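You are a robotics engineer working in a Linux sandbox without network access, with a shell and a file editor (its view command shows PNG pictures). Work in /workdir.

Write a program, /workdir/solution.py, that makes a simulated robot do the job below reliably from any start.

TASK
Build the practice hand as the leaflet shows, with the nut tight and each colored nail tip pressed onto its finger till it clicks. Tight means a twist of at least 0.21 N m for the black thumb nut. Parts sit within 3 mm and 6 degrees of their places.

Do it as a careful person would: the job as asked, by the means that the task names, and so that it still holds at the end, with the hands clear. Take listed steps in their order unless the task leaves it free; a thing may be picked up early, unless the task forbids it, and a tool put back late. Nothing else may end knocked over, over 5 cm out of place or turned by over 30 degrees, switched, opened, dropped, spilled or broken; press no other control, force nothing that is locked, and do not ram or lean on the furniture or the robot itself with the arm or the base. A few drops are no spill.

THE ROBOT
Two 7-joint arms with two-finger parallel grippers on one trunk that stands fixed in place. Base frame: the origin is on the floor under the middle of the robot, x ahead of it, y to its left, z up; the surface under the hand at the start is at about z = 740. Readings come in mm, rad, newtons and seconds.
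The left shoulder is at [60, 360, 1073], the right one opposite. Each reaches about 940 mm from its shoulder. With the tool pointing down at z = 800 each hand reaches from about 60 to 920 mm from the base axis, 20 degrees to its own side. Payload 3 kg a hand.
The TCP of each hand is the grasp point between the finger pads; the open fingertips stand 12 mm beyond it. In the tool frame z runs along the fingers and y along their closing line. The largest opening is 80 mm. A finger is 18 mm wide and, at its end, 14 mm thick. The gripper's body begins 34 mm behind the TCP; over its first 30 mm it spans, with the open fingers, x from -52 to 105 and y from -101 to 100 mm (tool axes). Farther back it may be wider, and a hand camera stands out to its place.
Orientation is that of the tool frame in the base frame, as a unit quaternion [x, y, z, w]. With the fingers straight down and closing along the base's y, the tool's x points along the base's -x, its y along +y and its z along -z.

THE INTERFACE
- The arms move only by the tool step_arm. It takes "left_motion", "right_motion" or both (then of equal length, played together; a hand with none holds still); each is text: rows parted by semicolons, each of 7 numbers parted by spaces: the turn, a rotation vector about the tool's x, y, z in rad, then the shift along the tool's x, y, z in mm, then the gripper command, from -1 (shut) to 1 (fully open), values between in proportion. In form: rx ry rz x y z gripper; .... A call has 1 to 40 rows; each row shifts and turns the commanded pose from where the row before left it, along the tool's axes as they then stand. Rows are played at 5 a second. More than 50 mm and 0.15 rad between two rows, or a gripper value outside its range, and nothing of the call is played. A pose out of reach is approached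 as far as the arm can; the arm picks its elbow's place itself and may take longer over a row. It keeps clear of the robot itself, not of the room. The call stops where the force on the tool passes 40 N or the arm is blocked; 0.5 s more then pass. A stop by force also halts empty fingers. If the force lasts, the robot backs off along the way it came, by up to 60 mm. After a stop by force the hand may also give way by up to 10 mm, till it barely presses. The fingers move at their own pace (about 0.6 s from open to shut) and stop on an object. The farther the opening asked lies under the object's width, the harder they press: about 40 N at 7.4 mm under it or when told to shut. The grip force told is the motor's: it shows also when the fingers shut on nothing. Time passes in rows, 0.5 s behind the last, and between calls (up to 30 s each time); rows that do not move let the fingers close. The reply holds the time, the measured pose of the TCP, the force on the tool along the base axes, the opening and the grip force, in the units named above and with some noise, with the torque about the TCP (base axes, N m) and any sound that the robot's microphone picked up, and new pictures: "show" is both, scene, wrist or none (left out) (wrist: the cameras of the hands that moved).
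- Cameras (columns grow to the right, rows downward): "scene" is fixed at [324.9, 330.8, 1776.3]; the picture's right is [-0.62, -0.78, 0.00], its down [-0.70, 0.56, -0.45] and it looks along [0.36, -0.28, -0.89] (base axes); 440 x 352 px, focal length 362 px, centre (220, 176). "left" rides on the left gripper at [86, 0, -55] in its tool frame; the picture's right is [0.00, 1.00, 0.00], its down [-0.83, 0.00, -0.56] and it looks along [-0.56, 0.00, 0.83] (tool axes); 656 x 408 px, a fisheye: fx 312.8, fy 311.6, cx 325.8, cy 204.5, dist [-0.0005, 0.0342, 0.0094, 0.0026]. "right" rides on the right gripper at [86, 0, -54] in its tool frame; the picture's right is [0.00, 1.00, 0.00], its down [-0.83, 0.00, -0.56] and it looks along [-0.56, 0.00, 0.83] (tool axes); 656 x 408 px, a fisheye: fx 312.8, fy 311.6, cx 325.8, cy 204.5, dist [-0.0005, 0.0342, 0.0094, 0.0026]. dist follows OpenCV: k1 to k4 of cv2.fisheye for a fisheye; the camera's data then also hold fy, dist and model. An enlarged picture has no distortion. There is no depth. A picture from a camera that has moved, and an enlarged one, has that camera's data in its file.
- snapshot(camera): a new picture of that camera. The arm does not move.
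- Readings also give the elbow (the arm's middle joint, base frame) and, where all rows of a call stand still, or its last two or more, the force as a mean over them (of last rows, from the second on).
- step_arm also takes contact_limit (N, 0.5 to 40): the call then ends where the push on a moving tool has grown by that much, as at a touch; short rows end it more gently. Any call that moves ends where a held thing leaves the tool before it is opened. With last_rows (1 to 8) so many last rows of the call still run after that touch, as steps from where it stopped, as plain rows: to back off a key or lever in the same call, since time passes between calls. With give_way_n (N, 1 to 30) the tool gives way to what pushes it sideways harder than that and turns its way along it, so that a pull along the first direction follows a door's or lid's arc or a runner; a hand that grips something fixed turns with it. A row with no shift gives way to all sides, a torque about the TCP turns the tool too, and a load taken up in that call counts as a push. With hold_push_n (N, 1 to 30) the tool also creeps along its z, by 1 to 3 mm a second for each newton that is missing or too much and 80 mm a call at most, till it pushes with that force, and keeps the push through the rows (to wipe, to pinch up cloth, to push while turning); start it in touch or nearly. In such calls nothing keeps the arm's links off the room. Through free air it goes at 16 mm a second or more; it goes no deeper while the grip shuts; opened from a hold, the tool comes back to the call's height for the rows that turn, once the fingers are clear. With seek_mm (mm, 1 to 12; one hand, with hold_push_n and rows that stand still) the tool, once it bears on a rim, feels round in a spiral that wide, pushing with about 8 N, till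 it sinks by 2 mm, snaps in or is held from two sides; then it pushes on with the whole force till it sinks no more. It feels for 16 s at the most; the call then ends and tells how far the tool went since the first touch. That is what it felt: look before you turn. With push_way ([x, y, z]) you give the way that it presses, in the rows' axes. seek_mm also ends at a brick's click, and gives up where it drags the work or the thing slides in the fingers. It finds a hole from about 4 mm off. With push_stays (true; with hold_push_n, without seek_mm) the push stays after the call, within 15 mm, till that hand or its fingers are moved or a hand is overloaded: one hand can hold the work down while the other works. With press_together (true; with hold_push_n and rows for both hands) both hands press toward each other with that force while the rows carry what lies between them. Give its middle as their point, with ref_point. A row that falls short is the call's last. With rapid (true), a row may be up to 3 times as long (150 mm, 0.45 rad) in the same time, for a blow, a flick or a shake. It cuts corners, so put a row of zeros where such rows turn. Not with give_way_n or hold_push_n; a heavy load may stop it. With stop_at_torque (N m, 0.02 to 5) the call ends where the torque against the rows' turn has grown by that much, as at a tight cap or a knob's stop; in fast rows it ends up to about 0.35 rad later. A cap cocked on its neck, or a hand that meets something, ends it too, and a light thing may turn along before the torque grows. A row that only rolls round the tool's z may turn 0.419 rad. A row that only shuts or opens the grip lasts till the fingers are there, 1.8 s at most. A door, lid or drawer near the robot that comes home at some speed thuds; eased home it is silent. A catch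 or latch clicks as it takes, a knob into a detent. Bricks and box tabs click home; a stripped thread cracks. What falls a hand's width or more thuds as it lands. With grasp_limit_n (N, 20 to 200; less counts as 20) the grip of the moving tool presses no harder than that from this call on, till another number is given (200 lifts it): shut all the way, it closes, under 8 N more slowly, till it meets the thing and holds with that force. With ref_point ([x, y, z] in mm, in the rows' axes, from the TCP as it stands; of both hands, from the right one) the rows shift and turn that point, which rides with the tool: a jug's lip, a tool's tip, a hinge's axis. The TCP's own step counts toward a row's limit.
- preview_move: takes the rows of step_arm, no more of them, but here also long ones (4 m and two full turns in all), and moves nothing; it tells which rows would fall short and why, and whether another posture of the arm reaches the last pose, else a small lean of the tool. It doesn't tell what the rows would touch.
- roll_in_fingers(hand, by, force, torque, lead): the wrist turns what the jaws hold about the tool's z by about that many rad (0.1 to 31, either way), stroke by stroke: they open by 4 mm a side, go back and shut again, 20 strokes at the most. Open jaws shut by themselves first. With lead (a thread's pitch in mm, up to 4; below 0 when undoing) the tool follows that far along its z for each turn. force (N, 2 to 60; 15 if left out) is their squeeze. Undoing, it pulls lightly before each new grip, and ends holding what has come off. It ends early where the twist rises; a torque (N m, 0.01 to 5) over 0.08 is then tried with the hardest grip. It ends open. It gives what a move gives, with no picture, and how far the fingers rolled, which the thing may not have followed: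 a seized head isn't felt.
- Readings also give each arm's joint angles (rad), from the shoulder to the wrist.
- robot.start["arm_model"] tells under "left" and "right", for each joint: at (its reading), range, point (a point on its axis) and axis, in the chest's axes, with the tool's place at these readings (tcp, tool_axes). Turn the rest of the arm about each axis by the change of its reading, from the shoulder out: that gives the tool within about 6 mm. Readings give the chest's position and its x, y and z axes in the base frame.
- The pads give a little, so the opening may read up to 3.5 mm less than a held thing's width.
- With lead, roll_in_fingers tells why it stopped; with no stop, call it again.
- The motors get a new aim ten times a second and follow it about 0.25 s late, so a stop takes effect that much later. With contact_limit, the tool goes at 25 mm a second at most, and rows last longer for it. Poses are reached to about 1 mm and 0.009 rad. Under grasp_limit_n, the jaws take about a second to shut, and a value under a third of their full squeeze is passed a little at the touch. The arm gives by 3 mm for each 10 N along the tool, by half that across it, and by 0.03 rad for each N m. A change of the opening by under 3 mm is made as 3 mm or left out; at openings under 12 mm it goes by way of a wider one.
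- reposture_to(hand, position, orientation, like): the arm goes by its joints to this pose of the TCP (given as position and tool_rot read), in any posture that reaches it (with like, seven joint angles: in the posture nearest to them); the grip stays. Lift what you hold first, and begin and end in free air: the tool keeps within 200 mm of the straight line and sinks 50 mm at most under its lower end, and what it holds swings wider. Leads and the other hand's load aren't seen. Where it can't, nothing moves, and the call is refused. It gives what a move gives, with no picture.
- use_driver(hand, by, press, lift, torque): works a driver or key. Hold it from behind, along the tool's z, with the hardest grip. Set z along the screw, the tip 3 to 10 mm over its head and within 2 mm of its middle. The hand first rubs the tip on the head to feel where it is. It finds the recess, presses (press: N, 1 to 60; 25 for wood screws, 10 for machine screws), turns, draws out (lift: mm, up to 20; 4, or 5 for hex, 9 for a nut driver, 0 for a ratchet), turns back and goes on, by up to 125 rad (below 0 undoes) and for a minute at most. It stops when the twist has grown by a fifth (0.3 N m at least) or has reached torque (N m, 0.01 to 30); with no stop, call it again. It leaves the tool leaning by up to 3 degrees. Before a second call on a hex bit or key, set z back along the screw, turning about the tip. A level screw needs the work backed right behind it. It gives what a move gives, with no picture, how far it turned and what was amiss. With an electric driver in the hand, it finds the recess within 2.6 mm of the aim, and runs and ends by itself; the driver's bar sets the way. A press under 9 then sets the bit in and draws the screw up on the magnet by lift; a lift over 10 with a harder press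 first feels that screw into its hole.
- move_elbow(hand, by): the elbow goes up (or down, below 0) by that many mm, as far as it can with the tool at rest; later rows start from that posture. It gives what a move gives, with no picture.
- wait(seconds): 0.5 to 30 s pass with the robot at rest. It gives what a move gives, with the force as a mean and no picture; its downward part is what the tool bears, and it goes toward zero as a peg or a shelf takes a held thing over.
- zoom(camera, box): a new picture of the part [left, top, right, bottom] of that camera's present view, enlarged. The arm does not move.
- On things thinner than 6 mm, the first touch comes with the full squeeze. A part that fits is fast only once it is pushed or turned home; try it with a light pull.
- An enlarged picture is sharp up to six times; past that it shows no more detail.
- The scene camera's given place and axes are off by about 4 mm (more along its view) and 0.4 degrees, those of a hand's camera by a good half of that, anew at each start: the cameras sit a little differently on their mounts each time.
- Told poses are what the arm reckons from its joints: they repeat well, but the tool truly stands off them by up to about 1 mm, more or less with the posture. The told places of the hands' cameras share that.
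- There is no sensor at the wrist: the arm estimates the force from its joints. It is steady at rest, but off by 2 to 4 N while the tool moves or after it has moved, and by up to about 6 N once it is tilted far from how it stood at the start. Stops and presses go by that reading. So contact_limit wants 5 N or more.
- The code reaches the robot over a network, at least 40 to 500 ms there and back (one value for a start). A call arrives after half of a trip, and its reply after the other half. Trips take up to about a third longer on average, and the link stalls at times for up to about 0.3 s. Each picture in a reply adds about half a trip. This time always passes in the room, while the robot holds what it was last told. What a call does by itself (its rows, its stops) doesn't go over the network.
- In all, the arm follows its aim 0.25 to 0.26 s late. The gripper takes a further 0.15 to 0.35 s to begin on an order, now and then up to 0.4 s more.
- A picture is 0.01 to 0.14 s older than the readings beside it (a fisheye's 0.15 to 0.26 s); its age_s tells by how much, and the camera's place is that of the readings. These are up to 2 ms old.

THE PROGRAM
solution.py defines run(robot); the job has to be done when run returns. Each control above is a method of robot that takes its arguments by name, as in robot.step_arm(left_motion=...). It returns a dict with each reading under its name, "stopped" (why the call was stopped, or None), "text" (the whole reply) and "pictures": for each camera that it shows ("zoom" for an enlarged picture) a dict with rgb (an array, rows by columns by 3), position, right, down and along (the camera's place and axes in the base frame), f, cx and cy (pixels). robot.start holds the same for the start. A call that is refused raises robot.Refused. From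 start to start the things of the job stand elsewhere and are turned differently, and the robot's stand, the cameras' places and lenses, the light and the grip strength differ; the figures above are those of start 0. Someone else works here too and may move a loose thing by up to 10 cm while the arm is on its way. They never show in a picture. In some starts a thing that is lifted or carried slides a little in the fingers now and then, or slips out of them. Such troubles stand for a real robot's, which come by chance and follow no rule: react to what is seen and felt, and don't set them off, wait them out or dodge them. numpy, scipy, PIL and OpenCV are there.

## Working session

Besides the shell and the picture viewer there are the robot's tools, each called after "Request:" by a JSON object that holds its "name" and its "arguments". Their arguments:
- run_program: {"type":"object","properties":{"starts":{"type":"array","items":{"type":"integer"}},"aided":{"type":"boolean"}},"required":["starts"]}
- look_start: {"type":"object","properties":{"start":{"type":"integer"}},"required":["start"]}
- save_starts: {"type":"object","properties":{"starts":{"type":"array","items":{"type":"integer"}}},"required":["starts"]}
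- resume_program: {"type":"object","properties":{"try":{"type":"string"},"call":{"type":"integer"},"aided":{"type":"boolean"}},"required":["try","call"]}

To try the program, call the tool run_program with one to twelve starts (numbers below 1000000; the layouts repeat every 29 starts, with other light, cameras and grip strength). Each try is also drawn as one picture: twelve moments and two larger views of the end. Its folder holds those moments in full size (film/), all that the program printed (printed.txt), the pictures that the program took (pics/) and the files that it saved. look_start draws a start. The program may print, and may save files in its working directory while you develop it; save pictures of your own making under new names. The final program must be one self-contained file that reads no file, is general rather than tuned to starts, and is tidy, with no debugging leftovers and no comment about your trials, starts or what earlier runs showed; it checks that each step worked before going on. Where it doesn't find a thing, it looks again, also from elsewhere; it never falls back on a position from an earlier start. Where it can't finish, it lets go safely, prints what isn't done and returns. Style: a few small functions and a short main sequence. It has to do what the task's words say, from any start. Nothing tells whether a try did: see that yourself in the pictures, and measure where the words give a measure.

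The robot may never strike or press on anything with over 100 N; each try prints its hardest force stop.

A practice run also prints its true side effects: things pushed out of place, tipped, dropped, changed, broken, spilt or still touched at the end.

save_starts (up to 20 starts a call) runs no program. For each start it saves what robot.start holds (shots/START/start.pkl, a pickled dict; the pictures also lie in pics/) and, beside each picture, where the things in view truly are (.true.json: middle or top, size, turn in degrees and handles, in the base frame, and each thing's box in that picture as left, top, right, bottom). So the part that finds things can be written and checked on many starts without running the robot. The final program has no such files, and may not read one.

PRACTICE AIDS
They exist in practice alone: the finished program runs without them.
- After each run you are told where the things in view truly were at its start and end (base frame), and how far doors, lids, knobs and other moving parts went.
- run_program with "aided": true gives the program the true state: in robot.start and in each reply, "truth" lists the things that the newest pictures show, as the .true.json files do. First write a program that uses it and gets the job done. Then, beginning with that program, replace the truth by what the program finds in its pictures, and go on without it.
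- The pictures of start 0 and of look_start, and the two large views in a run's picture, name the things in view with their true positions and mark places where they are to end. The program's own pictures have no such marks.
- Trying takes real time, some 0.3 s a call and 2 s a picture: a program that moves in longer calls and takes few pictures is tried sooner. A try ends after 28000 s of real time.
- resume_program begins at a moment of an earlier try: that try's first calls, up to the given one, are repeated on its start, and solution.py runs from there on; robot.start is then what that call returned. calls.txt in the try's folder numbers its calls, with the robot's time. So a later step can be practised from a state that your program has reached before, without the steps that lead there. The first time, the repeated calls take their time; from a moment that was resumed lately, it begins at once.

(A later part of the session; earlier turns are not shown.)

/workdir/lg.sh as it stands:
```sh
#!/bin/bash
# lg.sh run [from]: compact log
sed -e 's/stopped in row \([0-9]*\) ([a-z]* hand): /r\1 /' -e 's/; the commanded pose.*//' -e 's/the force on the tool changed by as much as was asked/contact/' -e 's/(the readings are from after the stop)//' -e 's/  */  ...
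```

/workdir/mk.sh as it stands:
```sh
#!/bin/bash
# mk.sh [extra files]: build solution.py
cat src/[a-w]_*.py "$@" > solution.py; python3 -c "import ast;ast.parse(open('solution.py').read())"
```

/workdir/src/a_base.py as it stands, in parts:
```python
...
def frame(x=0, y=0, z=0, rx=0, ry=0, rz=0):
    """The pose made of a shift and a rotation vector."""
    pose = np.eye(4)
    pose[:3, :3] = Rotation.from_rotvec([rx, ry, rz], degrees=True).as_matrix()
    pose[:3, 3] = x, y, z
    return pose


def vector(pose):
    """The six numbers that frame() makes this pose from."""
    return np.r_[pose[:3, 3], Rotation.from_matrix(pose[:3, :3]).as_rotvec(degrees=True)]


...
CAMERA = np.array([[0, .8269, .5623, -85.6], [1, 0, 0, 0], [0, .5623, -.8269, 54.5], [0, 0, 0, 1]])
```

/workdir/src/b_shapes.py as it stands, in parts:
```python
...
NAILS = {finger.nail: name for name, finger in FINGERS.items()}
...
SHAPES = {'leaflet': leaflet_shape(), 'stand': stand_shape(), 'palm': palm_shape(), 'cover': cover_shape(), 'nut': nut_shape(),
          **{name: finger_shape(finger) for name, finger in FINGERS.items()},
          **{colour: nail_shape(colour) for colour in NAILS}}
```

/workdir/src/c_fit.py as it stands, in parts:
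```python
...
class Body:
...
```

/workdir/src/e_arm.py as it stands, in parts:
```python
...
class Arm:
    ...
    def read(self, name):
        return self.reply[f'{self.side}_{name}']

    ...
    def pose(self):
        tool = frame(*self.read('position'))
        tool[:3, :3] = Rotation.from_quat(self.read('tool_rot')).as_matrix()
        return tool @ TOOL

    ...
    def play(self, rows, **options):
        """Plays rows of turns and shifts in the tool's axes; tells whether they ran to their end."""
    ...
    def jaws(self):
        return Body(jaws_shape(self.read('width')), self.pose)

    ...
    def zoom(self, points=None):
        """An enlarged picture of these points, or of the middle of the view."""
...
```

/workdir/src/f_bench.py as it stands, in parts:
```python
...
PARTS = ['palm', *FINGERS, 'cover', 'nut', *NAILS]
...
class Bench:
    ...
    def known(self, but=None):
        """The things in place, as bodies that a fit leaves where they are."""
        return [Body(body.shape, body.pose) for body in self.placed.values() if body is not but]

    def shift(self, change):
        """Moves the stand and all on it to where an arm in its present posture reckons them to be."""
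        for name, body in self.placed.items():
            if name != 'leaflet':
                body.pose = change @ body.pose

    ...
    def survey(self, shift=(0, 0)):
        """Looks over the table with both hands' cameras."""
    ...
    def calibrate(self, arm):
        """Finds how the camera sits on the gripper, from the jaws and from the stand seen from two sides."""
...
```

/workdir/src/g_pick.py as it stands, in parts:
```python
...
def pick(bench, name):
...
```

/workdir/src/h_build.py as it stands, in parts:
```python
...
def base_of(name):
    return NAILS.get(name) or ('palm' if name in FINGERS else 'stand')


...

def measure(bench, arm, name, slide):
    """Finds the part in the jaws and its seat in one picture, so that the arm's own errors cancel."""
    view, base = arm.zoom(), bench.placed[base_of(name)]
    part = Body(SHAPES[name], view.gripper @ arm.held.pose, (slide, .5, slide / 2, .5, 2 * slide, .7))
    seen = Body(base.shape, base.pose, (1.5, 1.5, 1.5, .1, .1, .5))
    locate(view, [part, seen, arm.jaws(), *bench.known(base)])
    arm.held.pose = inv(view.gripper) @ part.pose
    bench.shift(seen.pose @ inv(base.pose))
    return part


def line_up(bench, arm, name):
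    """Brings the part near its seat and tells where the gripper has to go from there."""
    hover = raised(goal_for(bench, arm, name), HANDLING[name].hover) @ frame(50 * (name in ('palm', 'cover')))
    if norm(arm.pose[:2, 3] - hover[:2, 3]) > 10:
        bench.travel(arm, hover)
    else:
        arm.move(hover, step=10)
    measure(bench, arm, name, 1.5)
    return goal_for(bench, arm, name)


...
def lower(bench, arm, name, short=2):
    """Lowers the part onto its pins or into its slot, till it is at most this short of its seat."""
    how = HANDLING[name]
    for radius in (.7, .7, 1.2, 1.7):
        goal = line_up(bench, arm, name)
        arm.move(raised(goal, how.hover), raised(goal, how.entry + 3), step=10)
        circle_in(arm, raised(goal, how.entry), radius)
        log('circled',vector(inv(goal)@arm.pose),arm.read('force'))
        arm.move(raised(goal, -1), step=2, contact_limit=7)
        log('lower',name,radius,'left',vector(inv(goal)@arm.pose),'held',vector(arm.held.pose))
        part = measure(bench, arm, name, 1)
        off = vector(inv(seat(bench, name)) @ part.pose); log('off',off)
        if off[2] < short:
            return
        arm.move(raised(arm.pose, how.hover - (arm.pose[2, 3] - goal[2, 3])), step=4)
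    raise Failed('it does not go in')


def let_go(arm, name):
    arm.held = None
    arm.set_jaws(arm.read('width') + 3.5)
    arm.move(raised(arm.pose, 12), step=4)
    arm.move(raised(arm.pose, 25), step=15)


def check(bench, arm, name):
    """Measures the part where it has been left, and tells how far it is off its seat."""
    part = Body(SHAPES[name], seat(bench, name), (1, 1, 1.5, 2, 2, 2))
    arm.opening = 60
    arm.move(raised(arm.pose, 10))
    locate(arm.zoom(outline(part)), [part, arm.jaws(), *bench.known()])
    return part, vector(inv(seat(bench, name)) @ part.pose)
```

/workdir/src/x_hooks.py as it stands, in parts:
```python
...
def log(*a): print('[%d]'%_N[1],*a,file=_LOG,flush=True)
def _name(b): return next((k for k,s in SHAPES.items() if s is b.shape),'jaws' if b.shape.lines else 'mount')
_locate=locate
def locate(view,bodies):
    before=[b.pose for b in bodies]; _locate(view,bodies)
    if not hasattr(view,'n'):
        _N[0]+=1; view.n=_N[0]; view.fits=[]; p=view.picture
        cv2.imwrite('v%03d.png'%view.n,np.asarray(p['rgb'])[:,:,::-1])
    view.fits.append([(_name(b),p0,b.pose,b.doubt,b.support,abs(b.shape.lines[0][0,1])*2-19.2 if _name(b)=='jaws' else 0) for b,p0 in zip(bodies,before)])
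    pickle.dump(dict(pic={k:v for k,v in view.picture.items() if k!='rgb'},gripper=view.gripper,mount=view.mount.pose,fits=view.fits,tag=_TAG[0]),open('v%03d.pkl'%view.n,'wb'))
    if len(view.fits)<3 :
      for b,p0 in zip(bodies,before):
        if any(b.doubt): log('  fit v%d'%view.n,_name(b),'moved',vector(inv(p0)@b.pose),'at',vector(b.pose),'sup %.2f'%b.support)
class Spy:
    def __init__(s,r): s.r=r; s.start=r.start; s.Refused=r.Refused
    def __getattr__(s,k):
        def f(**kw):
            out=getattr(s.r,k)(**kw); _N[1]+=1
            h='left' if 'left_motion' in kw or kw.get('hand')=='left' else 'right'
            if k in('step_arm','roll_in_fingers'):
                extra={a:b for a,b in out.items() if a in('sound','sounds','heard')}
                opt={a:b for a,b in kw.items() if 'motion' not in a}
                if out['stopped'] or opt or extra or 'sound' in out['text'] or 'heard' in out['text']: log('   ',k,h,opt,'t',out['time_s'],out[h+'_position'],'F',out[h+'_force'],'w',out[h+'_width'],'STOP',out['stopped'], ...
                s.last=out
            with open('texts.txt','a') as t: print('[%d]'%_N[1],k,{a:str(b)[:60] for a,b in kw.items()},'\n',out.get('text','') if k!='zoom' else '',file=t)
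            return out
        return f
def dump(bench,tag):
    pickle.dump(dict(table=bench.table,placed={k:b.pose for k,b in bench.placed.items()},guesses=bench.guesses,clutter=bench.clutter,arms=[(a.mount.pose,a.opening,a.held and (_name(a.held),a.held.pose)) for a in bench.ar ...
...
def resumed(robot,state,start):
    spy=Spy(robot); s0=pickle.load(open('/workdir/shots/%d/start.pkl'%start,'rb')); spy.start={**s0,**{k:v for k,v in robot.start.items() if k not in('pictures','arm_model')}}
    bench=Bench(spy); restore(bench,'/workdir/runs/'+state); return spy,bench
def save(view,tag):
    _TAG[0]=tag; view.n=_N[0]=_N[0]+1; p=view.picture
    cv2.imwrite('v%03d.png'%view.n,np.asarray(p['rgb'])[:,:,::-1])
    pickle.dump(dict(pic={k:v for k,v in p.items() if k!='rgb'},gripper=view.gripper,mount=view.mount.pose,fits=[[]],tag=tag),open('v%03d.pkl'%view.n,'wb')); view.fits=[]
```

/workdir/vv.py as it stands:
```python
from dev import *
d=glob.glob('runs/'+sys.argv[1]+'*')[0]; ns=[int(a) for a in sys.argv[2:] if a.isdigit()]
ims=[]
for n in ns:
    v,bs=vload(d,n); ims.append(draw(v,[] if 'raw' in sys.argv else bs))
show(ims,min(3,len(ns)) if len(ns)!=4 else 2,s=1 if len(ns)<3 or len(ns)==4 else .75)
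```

```bash
cd /workdir && ./lg.sh 015 | grep -v "cl9.*None"
```

```text
[3] fit v1 thumb moved [ 2.27 -0.14 -0.44 -0. -0. 1.71] at [ 760.41 -267.68 739.7 0. -0. 85.71] sup 0.94
[5] fit v2 thumb moved [-0. 0. 0. -0. -0. 0.] at [ 760.41 -267.68 739.7 0. -0. 85.71] sup 0.00
[5] LOST it has been moved
[8] fit v3 thumb moved [-2.64 0.43 -0.52 -0. -0. 6.53] at [ 686.74 -251.7 739.61 0. -0. 102.53] sup 0.93
[10] fit v4 thumb moved [-0.78 0.2 -0.58 -0. -0. 0.08] at [ 686.71 -252.5 739.03 0. -0. 102.61] sup 0.99
[14] thumb held right [ -30.6 -0.05 -14.56 -0.03 -0.25 -179.98] 17.8
[15] right {} t 175.7 [692.2, -273.1, 794.6] F [-0.2, -0.4, 2.0] w 0.0 STOP r3 the held thing left the tool
[15] LOST it slipped out of the jaws
[18] fit v5 thumb moved [ 1.62 1.69 -0.78 -0. -0. 6.45] at [ 686.39 -253.89 739.36 0. -0. 102.45] sup 0.96
[20] fit v6 thumb moved [-0.37 -0.15 -0.32 -0. -0. 0.07] at [ 686.61 -254.22 739.03 0. -0. 102.52] sup 0.99
[24] thumb held right [ -29.68 -0.28 -13.12 -0.42 -0.34 -179.57] 17.8
[26] fit v7 thumb moved [ 0.5 -0.1 0.12 -0.04 -0.55 -0.09] at [683.98 2.89 781.03 -0.16 -0.51 -57.9 ] sup 0.92
[26] fit v7 palm moved [ 0.01 -0.18 -0.07 0.02 0.01 -0.1 ] at [690.54 -39.42 761.06 -0.03 -0.02 -0.13] sup 0.99
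[28] circled [-0.53 -0.77 3.66 0.12 0.02 0.06] [0.4, -0.5, 1.2]
[29] right cl7 t 211.5 [668.5, 28.9, 778.7] F [0.8, -0.6, 2.7] w 17.8 STOP None {}
[29] lower thumb 0.7 left [ 0.01 0.38 -0.25 0.06 0.12 0.16] held [ -30.18 -0.18 -13. -1.28 -0.27 -179.65]
[30] fit v8 thumb moved [-0.08 -0.06 -0.16 -0.23 0.01 -0.09] at [684.33 3.48 765.19 -0.3 -0.01 -57.95] sup 0.84
[30] fit v8 palm moved [ 0.14 -0.33 0.08 0.01 -0.01 0.31] at [690.67 -39.75 761.14 -0.02 -0.04 0.18] sup 0.99
[30] off [-0.32 -0.03 -0.43 -0.27 -0.11 -0.14]
[35] fit v9 thumb moved [-0.76 0.17 -0.59 -0.07 0.13 -0.13] at [684.27 3.96 765.04 0. 0.1 -57.95] sup 0.98
[35] thumb OFF [-0.76 0.17 -0.59 -0.07 0.13 -0.13] 0.9791666666666666
[35] STATE thumb
[38] fit v10 little moved [ 3.38 1.03 -0.38 -0. 0. 4.45] at [ 681.99 -509.16 739.76 -0. 0. 64.45] sup 0.96
[40] fit v11 little moved [-0.14 -0.28 -0.86 -0. -0. 0.04] at [ 682.18 -509.41 738.89 0. -0. 64.5 ] sup 0.97
[44] little held right [-23.73 -0. -13.82 -0.06 0.25 179.92] 15.2
[47] fit v12 little moved [-2.04 0.01 -0.26 -0.03 -1.02 0. ] at [644.27 -71.54 780.12 0.38 -0.91 27.19] sup 0.89
[47] fit v12 palm moved [-0.14 0.21 0.5 0.04 0.01 0.04] at [690.53 -39.54 761.64 0.02 -0.03 0.22] sup 0.99
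[49] circled [-0.25 0.12 3.86 -0.28 -0.19 -0.23] [0.3, -0.3, 0.3]
[50] right cl7 t 263.0 [625.7, -81.4, 780.2] F [1.3, -1.0, 1.2] w 15.2 STOP None {}
[50] lower little 0.7 left [ 0.04 0.37 -0.34 -0.04 0.34 -0.23] held [-21.7 -0.01 -14.08 1.55 0.2 179.91]
[51] fit v13 little moved [ 0.91 -0.09 0.84 -0.37 -0.35 -0.1 ] at [645.71 -71.2 766.77 -0.18 -0.85 27.1 ] sup 0.72
[51] fit v13 palm moved [ 0.21 -0.36 0.39 0.08 -0. 0.12] at [690.74 -39.9 762.03 0.11 -0.03 0.34] sup 0.98
[51] off [ 0.92 0.07 0.32 -0.45 -0.71 -0.24]
[56] fit v14 little moved [ 0.3 0.64 -0.26 -0.47 -0.38 0.02] at [644.9 -70.98 766.19 -0.28 -0.54 27.36] sup 0.83
[56] little OFF [ 0.3 0.64 -0.26 -0.47 -0.38 0.02] 0.8294314381270903
[56] STATE little
[59] fit v15 ring moved [ 0.03 -0.52 -0.34 0. -0. -2.98] at [ 720.46 -199.54 739.79 -0. -0. -134.98] sup 0.97
[61] fit v16 ring moved [ 0.28 1.12 -0.38 -0. 0. -0.03] at [ 721.06 -200.54 739.41 -0. 0. -135.01] sup 0.98
[65] ring held right [-49.76 0.06 -14.23 -0.07 -0.17 179.96] 15.5
[67] fit v17 ring moved [ 2.19 -0.26 -1.55 0.02 1.72 -0.37] at [647.34 -49.4 781.21 0.16 1.48 9.8 ] sup 0.91
[67] fit v17 palm moved [-0.12 0.46 0.07 0.07 0. 0.03] at [690.62 -39.44 762.1 0.17 -0.03 0.37] sup 0.98
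[69] circled [-0.65 -0.42 3.42 0.07 0.03 0.25] [0.3, -0.8, 2.4]
[70] right cl7 t 308.2 [593.1, -59.3, 780.1] F [0.4, -0.3, 4.5] w 15.5 STOP None {}
[70] lower ring 0.7 left [-0.03 -0.5 -0.57 -0.39 -0.04 -0.34] held [-51.94 0.32 -15.78 -2.77 -0.13 179.57]
[71] fit v18 ring moved [-0.04 -0.02 0.03 0.05 -0.13 -0.07] at [644.63 -49.85 766.04 0.63 -0.16 10.12] sup 0.91
[71] fit v18 palm moved [ 0.12 -0.22 -0.42 0.02 0.02 -0.59] at [690.74 -39.65 761.69 0.19 -0.01 -0.21] sup 0.97
[71] off [-0.04 0.16 -0.1 0.42 -0.17 0.33]
[76] fit v19 ring moved [ 0.05 0.33 0.15 0.19 -0.04 0.3 ] at [644.69 -49.66 766.29 0.38 -0.06 10.09] sup 0.95
[76] ring OFF [ 0.05 0.33 0.15 0.19 -0.04 0.3 ] 0.9535714285714286
[76] STATE ring
[79] fit v20 middle moved [ 2.65 1.05 -0.27 -0. -0. 0.8 ] at [ 622.62 -261.77 739.87 0. -0. 84.8 ] sup 0.95
[81] fit v21 middle moved [-0.41 -0.62 -0.6 0. -0. 0.06] at [ 623.19 -262.24 739.27 0. -0. 84.86] sup 0.97
[85] middle held right [ -55.43 -0.13 -14.09 -0.23 -0.52 -179.95] 15.5
[88] fit v22 middle moved [-0.41 0.05 0.18 -0.04 -0.43 0.11] at [643.6 -27.97 782.31 0.02 -0.29 -5.47] sup 0.96
[88] fit v22 palm moved [ 0.21 1.03 -0.03 0.05 0. 0.48] at [690.95 -38.62 761.66 0.24 -0.01 0.27] sup 0.92
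[90] circled [-0.39 0.37 5.02 -0.48 0.23 0.5 ] [0.8, -1.3, 0.9]
[91] right cl7 t 358.8 [589.8, -22.7, 780.0] F [2.1, -0.3, 4.4] w 15.5 STOP None {}
[91] lower middle 0.7 left [ 0.5 -0.14 -0.69 0.32 0.15 -0.08] held [ -55.02 -0.17 -13.92 -0.91 -0.45 -179.85]
[92] fit v23 middle moved [ 0.21 0.01 0.46 0.07 -0.25 0.01] at [644.68 -28.22 766.27 0.09 -0.55 -5.71] sup 0.83
[92] fit v23 palm moved [-0.75 -0.58 -0.05 -0.02 -0. -1.34] at [690.2 -39.21 761.6 0.22 -0.01 -1.08] sup 0.97
[92] off [ 0.32 -0.32 0.13 -0.1 -0.56 1.36]
[97] fit v24 middle moved [ 0.59 -0.06 0.37 0.18 -0.45 1.28] at [644.98 -28. 766.51 0.37 -0.45 -5.8 ] sup 0.93
[97] middle OFF [ 0.59 -0.06 0.37 0.18 -0.45 1.28] 0.9310344827586207
[97] STATE middle
[101] fit v25 cover moved [ 0. 0.26 -0.09 -0. -0. -6.67] at [554.82 301.31 740.04 0. -0. 37.33] sup 0.85
[103] fit v26 cover moved [-0.47 0.29 0.01 0. -0. 0.12] at [554.27 301.26 740.05 0. -0. 37.45] sup 0.80
[107] cover held left [ 32.57 -0.09 -14.05 0.57 0.57 180. ] 50.0
[108] left {} t 393.0 [591.3, 276.3, 793.7] F [1.4, 0.4, 0.5] w 31.8 STOP r5 the held thing left the tool
[108] LOST it slipped out of the jaws
[111] fit v27 cover moved [ 0.15 2.52 0.12 -0. 0. 0.03] at [557.41 291.9 740.25 -0. 0. 36.03] sup 0.92
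[113] fit v28 cover moved [-0.36 0.31 -0.12 0. -0. 0.01] at [556.94 291.94 740.13 0. -0. 36.04] sup 0.80
[117] cover held left [ 33.32 -0.05 -12.99 0.06 -0.4 179.82] 50.0
[119] fit v29 cover moved [-1.64 0.36 -1.61 0.89 -0.02 -0.49] at [640.53 -39.25 812.74 1.12 0.01 -1.05] sup 0.45
[119] fit v29 stand moved [-0. -1.17 0.43 -0.33 -0.06 1.32] at [690.63 -40.94 761.94 -0.11 -0.02 0.2 ] sup 0.95
[121] circled [ 0.02 0.43 23.67 -0.3 -0.07 0.16] [0.2, 3.9, -1.1]
[122] left cl7 t 433.0 [725.6, -40.4, 811.3] F [-0.2, 2.0, -1.6] w 49.6 STOP r7 contact
[122] lower cover 0.7 left [ 0.01 0.04 16.77 -0.18 0.04 0.27] held [ 34.96 -0.4 -14.61 0.09 1. 179.33]
[123] fit v30 cover moved [-0.25 1.19 0.04 1.67 0.66 -1.62] at [690.39 -39.72 796.71 1.75 0.57 -1.03] sup 0.53
[123] fit v30 stand moved [-0.09 -0.02 -0.11 0.04 -0.07 -0.02] at [690.54 -40.96 761.83 -0.07 -0.09 0.19] sup 1.00
[123] off [-0.09 1.2 16.88 1.82 0.66 -1.22]
[126] fit v31 cover moved [ 0.27 -0.86 -1.85 -0.07 -2.23 1.07] at [640.41 -43.6 812.91 -0.28 -2.23 1.2 ] sup 0.49
[126] fit v31 stand moved [-0.02 0.09 0.35 -0.09 0.09 0. ] at [690.52 -40.87 762.19 -0.16 -0. 0.19] sup 0.93
[128] circled [ 0.44 0.61 23.58 -0.08 0.17 0.15] [1.1, 2.1, -1.5]
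[129] left cl7 t 451.5 [725.5, -39.6, 810.3] F [0.8, 0.8, 1.3] w 49.6 STOP r7 contact
[129] lower cover 0.7 left [ 0.88 0.12 14.68 0.03 0.05 0.04] held [ 34.98 -0.8 -16.44 2.59 3.45 178.69]
[130] fit v32 cover moved [ 1.11 -0.93 -1.78 -1.68 -2.94 1.36] at [691.24 -41.44 792.98 -1.79 -3.13 1.83] sup 0.84
[130] fit v32 stand moved [-0.1 -0.07 -0.41 0.06 -0.03 0.06] at [690.42 -40.94 761.78 -0.1 -0.03 0.25] sup 0.95
[130] off [ 0.83 -0.55 13.21 -1.7 -3.1 1.58]
[133] fit v33 cover moved [-0.04 -0.03 -0.03 -0.07 -0.03 -0.01] at [641.15 -41.06 819.48 -0.22 0.06 0.12] sup 0.89
[133] fit v33 stand moved [ 0.36 0.23 0.28 -0.03 0.03 -0.05] at [690.79 -40.72 762.06 -0.12 0. 0.19] sup 0.96
[135] circled [ 0.52 0.23 23.42 -0.08 0.05 0.28] [-2.8, -0.5, -1.5]
[136] left cl7 t 471.1 [726.4, -40.1, 796.2] F [0.1, 1.4, 2.2] w 49.6 STOP None {}
[136] lower cover 1.2 left [-0.32 -0.19 0.72 0.15 0.17 0.27] held [ 33.87 0.11 -18.26 -7.28 -0.65 -179.84]
[137] fit v34 cover moved [-0.05 0.01 -0.05 0.06 -0.07 0.01] at [691.17 -40.75 780.57 -0.22 -0.27 0.59] sup 0.79
[137] fit v34 stand moved [-0.28 -0.13 -0.34 -0.02 -0.11 0.02] at [690.51 -40.85 761.72 -0.14 -0.11 0.22] sup 0.90
[137] off [ 0.7 0.04 0.85 -0.08 -0.16 0.38]
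[142] fit v35 cover moved [ 0.36 0.46 0.55 0.06 -1.03 -0.29] at [690.83 -40.34 780.27 -0.08 -1.15 -0.08] sup 0.83
[142] cover OFF [ 0.36 0.46 0.55 0.06 -1.03 -0.29] 0.8256658595641646
[142] STATE cover
[145] fit v36 nut moved [-6.74 0.12 0.05 -0. -0. 0.6 ] at [483.8 181.29 740.19 -0. -0. 4.6 ] sup 0.79
[147] fit v37 nut moved [-0.3 0.01 0.07 -0. 0. 0.01] at [483.5 181.27 740.25 -0. -0. 4.61] sup 0.87
[151] nut held left [ -0.28 -0.03 -15.14 -0.11 0.23 -0.09] 30.7
[153] fit v38 nut moved [ 0.19 -0.02 -0.27 -0. 0.09 0.03] at [690.59 -41.63 831.29 -0.06 -0.01 -32.29] sup 0.76
[153] fit v38 stand moved [ 0.73 -0.24 0.4 0.04 -0.08 0.04] at [691.24 -41.09 762.12 -0.11 -0.19 0.25] sup 0.91
[155] circled [-0.1 1.07 10.37 0.21 -0.19 -0.29] [-2.3, -0.6, -1.5]
[156] left cl7 t 513.3 [691.0, -40.8, 816.1] F [0.7, 0.0, 0.9] w 30.7 STOP r3 contact
[156] lower nut 0.7 left [-0.11 0.12 7.57 0.21 -0.19 -0.29] held [ -0.09 -0.05 -15.41 -0.11 0.33 -0.06]
[157] fit v39 nut moved [ 0.41 -0. -0.48 -0.14 0.32 0.03] at [691.44 -41.04 800.21 0.05 -0.07 -32.64] sup 0.80
[157] fit v39 stand moved [ 0.05 0.19 -0.04 0.07 0.07 0.09] at [691.3 -40.89 762.08 -0.04 -0.12 0.34] sup 1.00
[157] off [ 0.23 -0.18 7.12 0.05 0.07 -32.98]
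[157] STATE nuton
```

```bash
cd /workdir && python3 vv.py 015 28 29 33 35
```

```text
(no output)
```

View /workdir/v/m.png

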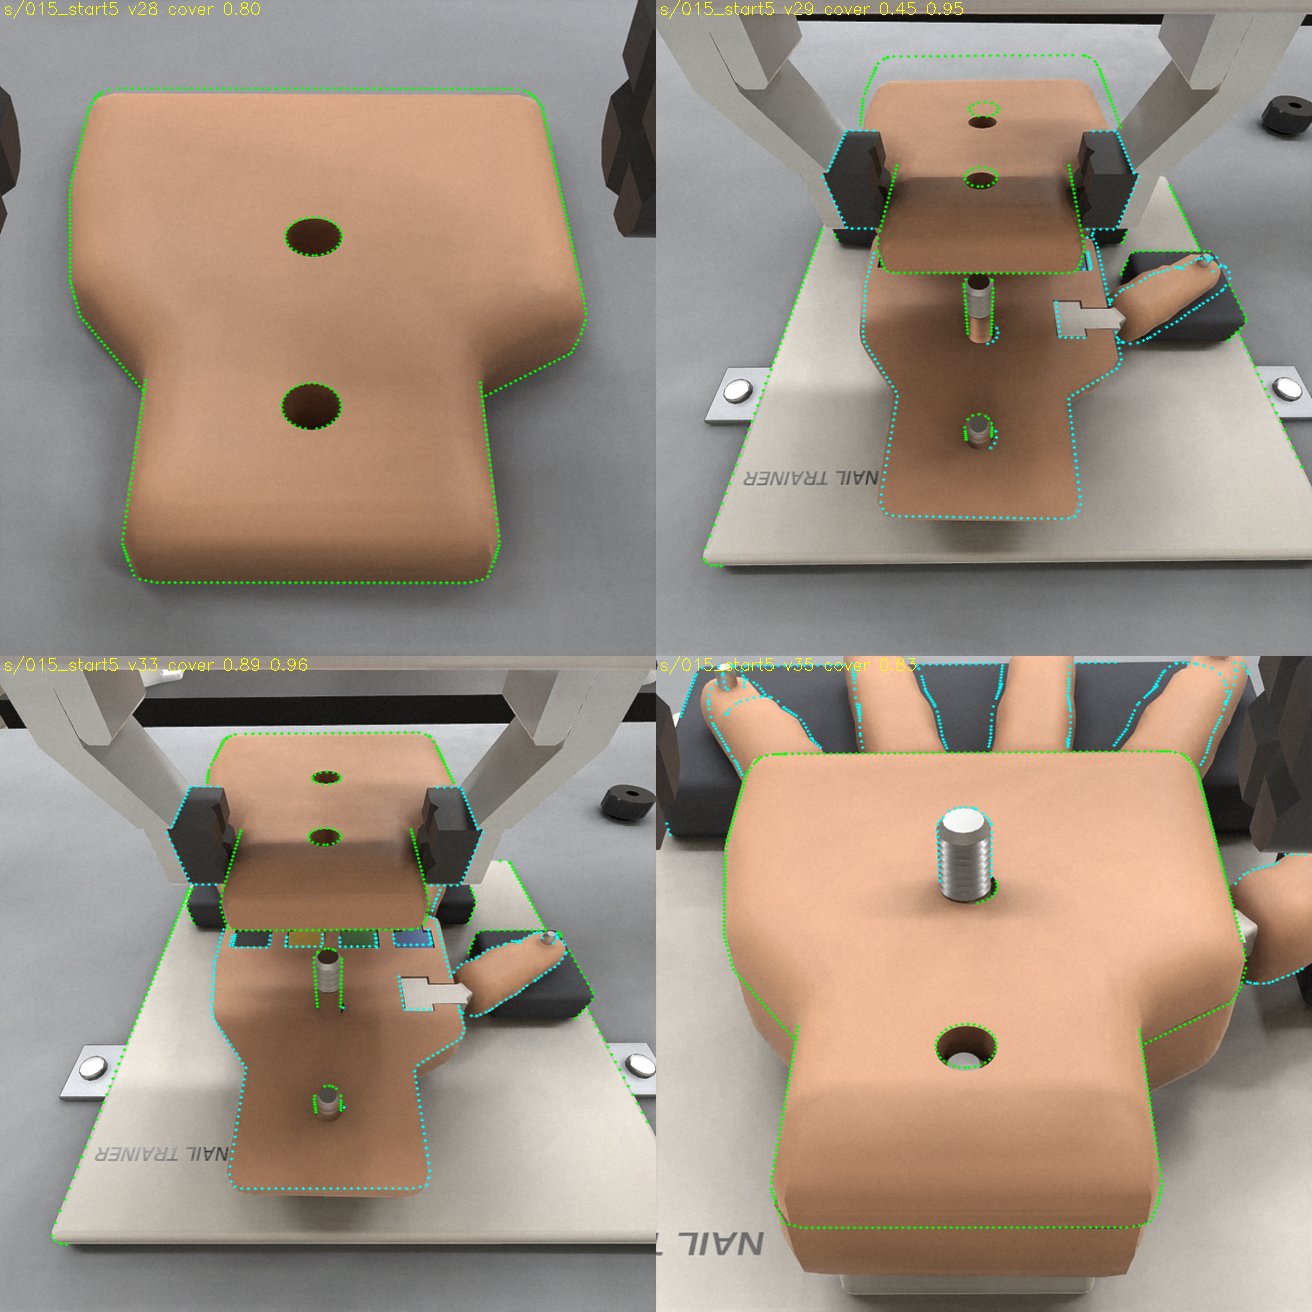

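```bash
cd /workdir && tail -3 runs/015_start5/calls.txt; cat > src/y_exp.py <<'E'
def run(robot):
    robot,bench=resumed(robot,'015_start5/state_nuton.pkl',5)
    arm=bench.arms[0]
    for k in range(4):
        r=robot.roll_in_fingers(hand='left',by=20,force=15,torque=.3,lead=1.25); arm.reply=r
        log({k:v for k,v in r.items() if not k.startswith(('right','chest','pictures','text'))}); log(r['text'][-500:])
        save(arm.zoom(),'roll')
        if r['stopped']: break
    dump(bench,'nut')
E
./mk.sh src/x_hooks.py src/y_exp.py
```

```text
227 513.3 s step_arm
228 513.7 s zoom
229 514.4 s zoom
```

Request:
{"name": "resume_program", "arguments": {"try": "015_start5", "call": 229}}

```text
start 5: the program ran to its end; ended at 507 s after 2 calls; force stops 0; side effects: whand back is still touched; picture: runs/016_start5/film.png
truly, at the start (base frame, mm): practice hand palm middle [611.0, 450.0, 749.0], turned -86.0 degrees; practice hand cover middle [557.0, 304.0, 746.0], turned -53.0 degrees; practice thumb middle [762.0, -287.0, 749.0], turned -4.0 degrees; practice index finger middle [435.0, -386.0, 749.0], turned 62.0 degrees; practice middle finger middle [620.0, -292.0, 749.0], turned -5.0 degrees; practice ring finger middle [739.0, -181.0, 749.0], turned 135.0 degrees; practice little finger middle [677.0, -528.0, 749.0], turned -25.0 degrees; black thumb nut middle [483.0, 182.0, 748.0], turned 15.0 degrees; teal nail tip middle [790.0, 167.0, 762.0], turned -89.0 degrees; red nail tip middle [788.0, 302.0, 762.0], turned -89.0 degrees; pink nail tip middle [789.0, 212.0, 762.0], turned -89.0 degrees; purple nail tip middle [790.0, 122.0, 762.0], turned -89.0 degrees; orange nail tip middle [789.0, 257.0, 762.0], turned -89.0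 degrees; nail tip holder middle [791.0, 212.0, 751.0], turned -89.0 degrees
truly, at the end (base frame, mm): practice hand palm middle [694.0, -40.0, 771.0], turned -88.0 degrees; practice hand cover middle [640.0, -161.0, 759.0], turned -77.0 degrees; practice thumb middle [668.0, -133.0, 753.0], turned -176.0 degrees; practice index finger middle [620.0, -2.0, 775.0], turned -107.0 degrees; practice middle finger middle [620.0, -292.0, 749.0], turned -5.0 degrees; practice ring finger middle [740.0, -182.0, 749.0], turned 136.0 degrees; practice little finger middle [677.0, -528.0, 749.0], turned -25.0 degrees; black thumb nut middle [483.0, 182.0, 748.0], turned 15.0 degrees; teal nail tip middle [790.0, 167.0, 762.0], turned -89.0 degrees; red nail tip middle [788.0, 302.0, 762.0], turned -89.0 degrees; pink nail tip middle [789.0, 212.0, 762.0], turned -89.0 degrees; purple nail tip middle [790.0, 122.0, 762.0], turned -89.0 degrees; orange nail tip middle [789.0, 257.0, 762.0], turned -89.0 degrees; leaflet middle [972.0, -42.0, 873.0], turned -96.0 degrees; nail tip holder middle [791.0, 212.0, 751.0], turned -89.0 degrees
```

```bash
cd /workdir && cat runs/016_start5/log.txt | cut -c1-900; cat runs/016_start5/printed.txt
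```

```text
[1]     roll_in_fingers left {'hand': 'left', 'by': 20, 'force': 15, 'torque': 0.3, 'lead': 1.25} t 506.8 [660.7, -138.4, 784.5] F [0.0, -1.3, -0.1] w 0.0 STOP the jaws are shut, and hold nothing {}
[1] {'stopped': 'the jaws are shut, and hold nothing', 'time_s': 506.8, 'left_position': [660.7, -138.4, 784.5], 'left_tool_rot': [0.998, -0.051, -0.036, -0.007], 'left_force': [0.0, -1.3, -0.1], 'left_mean force': [0.02, -1.3, -0.09], 'left_moment': [0.1, -0.09, -0.2], 'left_width': 0.0, 'left_finger_force': 27.5, 'left_joint angles': [0.679, 1.597, 0.061, 0.148, -0.031, 1.463, -2.559], 'left_elbow': [301.0, 159.2, 981.9], 'stops so far': 1, 'fingers rolled': 0.0, 'strokes': 0}
[1] 22.4, 1149.8]
right_tool_rot: [0.682, 0.731, 0.005, 0.002]
right_force: [1.2, -0.7, 0.3]
right_mean force: [1.29, -0.66, 0.3]
right_moment: [0.01, 0.22, -0.01]
right_width: 59.6
right_finger_force: 0.1
right_joint angles: [-0.431, -0.375, 1.117, 2.019, 0.347, 1.297, 2.065]
right_elbow: [15.8, -257.9, 1379.9]
chest position: [0.1, 0.2, 1073.0]
chest axes: [[1.0, 0.0, 0.0], [0.0, 1.0, 0.0], [0.0, 0.0, 1.0]]
stops so far: 1
fingers rolled: 0.0
strokes: 0
stopped: the jaws are shut, and hold nothing
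[2] STATE nut
```

```bash
cd /workdir && python3 - <<'E'
p='src/h_build.py'; s=open(p).read()
a=s.index("def measure("); b=s.index("def line_up(")
s=s[:a]+'''def measure(bench, arm, name):
    """Finds the part in the jaws and its seat in one picture, so that the arm's own errors cancel."""
    view, base = arm.zoom(), bench.placed[base_of(name)]
    seen, others = Body(base.shape, base.pose, (1.5, 1.5, 1.5, .1, .1, .5)), [arm.jaws(), *bench.known(base)]
    starts = [view.gripper @ frame(z=-6, ry=sag) @ frame(z=6) @ arm.held.pose for sag in (0, -4, 4, -8, 8, -13, 13)]
    part = best_fit(view, SHAPES[name], starts, (1.5, .4, 1, .5, 1.5, .6), others)
    locate(view, [seen, Body(part.shape, part.pose), *others])
    log('measure',name,'slid',vector(inv(view.gripper)@part.pose@inv(arm.held.pose)),'sup %.2f %.2f'%(part.support,seen.support),'base',vector(inv(base.pose)@seen.pose)); note(view,[part,seen,*others])
    arm.held.pose = inv(view.gripper) @ part.pose
    bench.shift(seen.pose @ inv(base.pose))
    return part


'''+s[b:]
s=s.replace("measure(bench, arm, name, 1.5)","measure(bench, arm, name)").replace("measure(bench, arm, name, 1)","measure(bench, arm, name)")
open(p,'w').write(s)
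p='src/x_hooks.py'; s=open(p).read()
a=s.index("_locate=locate"); b=s.index("class Spy")
s=s[:a]+'''_locate=locate
def note(view,bodies,before=None):
    if not hasattr(view,'n'):
        _N[0]+=1; view.n=_N[0]; view.fits=[]; p=view.picture
        cv2.imwrite('v%03d.png'%view.n,np.asarray(p['rgb'])[:,:,::-1])
    view.fits.append([(_name(b),p0,b.pose,b.doubt,b.support,abs(b.shape.lines[0][0,1])*2-19.2 if _name(b)=='jaws' else 0) for b,p0 in zip(bodies,before or [b.pose for b in bodies])])
    pickle.dump(dict(pic={k:v for k,v in view.picture.items() if k!='rgb'},gripper=view.gripper,mount=view.mount.pose,fits=view.fits,tag=_TAG[0]),open('v%03d.pkl'%view.n,'wb'))
_Q=[0]
def locate(view,bodies):
    before=[b.pose for b in bodies]; _locate(view,bodies); note(view,bodies,before)
    if not _Q[0]:
      for b,p0 in zip(bodies,before):
        if any(b.doubt): log('  fit v%d'%view.n,_name(b),'moved',vector(inv(p0)@b.pose),'at',vector(b.pose),'sup %.2f'%b.support)
_best_fit=best_fit
def best_fit(view,shape,poses,doubt,others):
    _Q[0]=1; b=_best_fit(view,shape,poses,doubt,others); _Q[0]=0
    if b: note(view,[b,*others]); log('  best v%d'%view.n,_name(b),'of',len(poses),'at',vector(b.pose),'sup %.2f'%b.support)
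    return b
'''+s[b:]
s=s.replace("extra={a:b for a,b in out.items() if a in('sound','sounds','heard')}","extra={a:b for a,b in out.items() if not a.startswith(('left','right','chest','pictures','text','time_s','stopped','stops so','truth'))}")
open(p,'w').write(s)
E
cat > src/y_exp.py <<'E'
def run(robot):
    robot=Spy(robot); bench=Bench(robot)
    log('survey',bench.survey())
    for arm in bench.arms[::-1]: log('cal',bench.calibrate(arm),vector(inv(CAMERA)@arm.mount.pose),vector(bench.placed['stand'].pose),bench.placed['stand'].support)
    dump(bench,'cal')
    for name in PARTS:
      _TAG[0]=name
      for attempt in range(4):
        try:
            arm=pick(bench,name); log(name,'held',arm.side,vector(arm.held.pose),arm.read('width'))
            lower(bench,arm,name,9 if name=='nut' else 4 if name in NAILS else 2)
            if name=='nut':
                arm.held=None
                for k in range(4):
                    arm.reply=r=robot.roll_in_fingers(hand=arm.side,by=25,force=15,torque=.3,lead=1.25); log(r['text'][-300:])
                    if r['stopped']: break
            if name in NAILS:
                for f in (10,16,22,29):
                    arm.play([[0]*6]*12,hold_push_n=f); log(arm.reply['text'].split('chest axes')[-1][50:])
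                    if 'click' in arm.reply['text']: break
                measure(bench,arm,name)
            let_go(arm,name); part,off=check(bench,arm,name); log(name,'OFF',off,part.support); bench.placed[name]=part; dump(bench,name)
            if part.support<.5: return
            break
        except Lost as e:
            log('LOST',e)
            for arm in bench.arms:
                if arm.held is not None:
                    bench.guesses[name].insert(0,arm.pose@arm.held.pose); arm.held=None
        except Exception as e:
            log('EXC',traceback.format_exc()); return
      else: return
E
./mk.sh src/x_hooks.py src/y_exp.py
```

```text
(no output)
```

Request:
{"name": "run_program", "arguments": {"starts": [5,3]}}

```text
start 5: the program ran to its end; ended at 880 s after 319 calls; force stops 3, the hardest at 40 N; side effects: none; picture: runs/017_start5/film.png
truly, at the start (base frame, mm): practice hand palm middle [611.0, 450.0, 749.0], turned -86.0 degrees; practice hand cover middle [557.0, 304.0, 746.0], turned -53.0 degrees; practice thumb middle [762.0, -287.0, 749.0], turned -4.0 degrees; practice index finger middle [435.0, -386.0, 749.0], turned 62.0 degrees; practice middle finger middle [620.0, -292.0, 749.0], turned -5.0 degrees; practice ring finger middle [739.0, -181.0, 749.0], turned 135.0 degrees; practice little finger middle [677.0, -528.0, 749.0], turned -25.0 degrees; black thumb nut middle [483.0, 182.0, 748.0], turned 15.0 degrees; teal nail tip middle [790.0, 167.0, 762.0], turned -89.0 degrees; red nail tip middle [788.0, 302.0, 762.0], turned -89.0 degrees; pink nail tip middle [789.0, 212.0, 762.0], turned -89.0 degrees; purple nail tip middle [790.0, 122.0, 762.0], turned -89.0 degrees; orange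 nail tip middle [789.0, 257.0, 762.0], turned -89.0 degrees; nail tip holder middle [791.0, 212.0, 751.0], turned -89.0 degrees
truly, at the end (base frame, mm): practice hand palm middle [694.0, -40.0, 771.0], turned -89.0 degrees; practice hand cover middle [694.0, -40.0, 786.0], turned -90.0 degrees; practice thumb middle [672.0, 17.0, 775.0], turned -149.0 degrees; practice index finger middle [622.0, 4.0, 775.0], turned -114.0 degrees; practice middle finger middle [614.0, -27.0, 775.0], turned -95.0 degrees; practice ring finger middle [619.0, -58.0, 775.0], turned -76.0 degrees; practice little finger middle [630.0, -85.0, 775.0], turned -59.0 degrees; black thumb nut middle [691.0, -40.0, 801.0], turned -36.0 degrees; teal nail tip middle [656.0, 49.0, 782.0], turned -149.0 degrees; red nail tip middle [581.0, 19.0, 782.0], turned -113.0 degrees; pink nail tip middle [587.0, 39.0, 760.0], turned 3.0 degrees; purple nail tip middle [576.0, -68.0, 782.0], turned -75.0 degrees; orange nail tip middle [596.0, -101.0, 782.0], turned -61.0 degrees; nail tip holder middle [791.0, 212.0, 751.0], turned -89.0 degrees; leaflet middle [965.0, -41.0, 873.0], turned -98.0 degrees

start 3: the program ran to its end; ended at 267 s after 118 calls; force stops 0; side effects: none; picture: runs/017_start3/film.png
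truly, at the start (base frame, mm): practice hand palm middle [434.0, 287.0, 749.0], turned -8.0 degrees; practice hand cover middle [417.0, 431.0, 746.0], turned 174.0 degrees; practice thumb middle [561.0, -388.0, 749.0], turned 10.0 degrees; practice index finger middle [714.0, -257.0, 749.0], turned 102.0 degrees; practice middle finger middle [469.0, -241.0, 749.0], turned 21.0 degrees; practice ring finger middle [681.0, -133.0, 749.0], turned -8.0 degrees; practice little finger middle [572.0, -232.0, 749.0], turned -7.0 degrees; black thumb nut middle [849.0, 386.0, 748.0], turned 91.0 degrees; teal nail tip middle [675.0, 337.0, 762.0], turned -84.0 degrees; red nail tip middle [662.0, 471.0, 762.0], turned -84.0 degrees; pink nail tip middle [671.0, 381.0, 762.0], turned -84.0 degrees; purple nail tip middle [680.0, 292.0, 762.0], turned -84.0 degrees; orange nail tip middle [666.0, 426.0, 762.0], turned -84.0 degrees; nail tip holder middle [673.0, 382.0, 751.0], turned -84.0 degrees
truly, at the end (base frame, mm): practice hand palm middle [644.0, 60.0, 771.0], turned -89.0 degrees; practice hand cover middle [417.0, 431.0, 746.0], turned 174.0 degrees; practice thumb middle [621.0, 116.0, 775.0], turned -147.0 degrees; practice index finger middle [571.0, 101.0, 775.0], turned -111.0 degrees; practice middle finger middle [469.0, -241.0, 749.0], turned 21.0 degrees; practice ring finger middle [681.0, -133.0, 749.0], turned -8.0 degrees; practice little finger middle [579.0, 15.0, 775.0], turned -62.0 degrees; black thumb nut middle [849.0, 386.0, 748.0], turned 91.0 degrees; teal nail tip middle [675.0, 337.0, 762.0], turned -84.0 degrees; pink nail tip middle [671.0, 381.0, 762.0], turned -84.0 degrees; purple nail tip middle [680.0, 292.0, 762.0], turned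 -84.0 degrees; orange nail tip middle [666.0, 426.0, 762.0], turned -84.0 degrees; leaflet middle [920.0, -59.0, 873.0], turned -92.0 degrees; nail tip holder middle [673.0, 382.0, 751.0], turned -84.0 degrees; acrylic powder jar middle [985.0, -350.0, 767.0], turned -107.0 degrees
```

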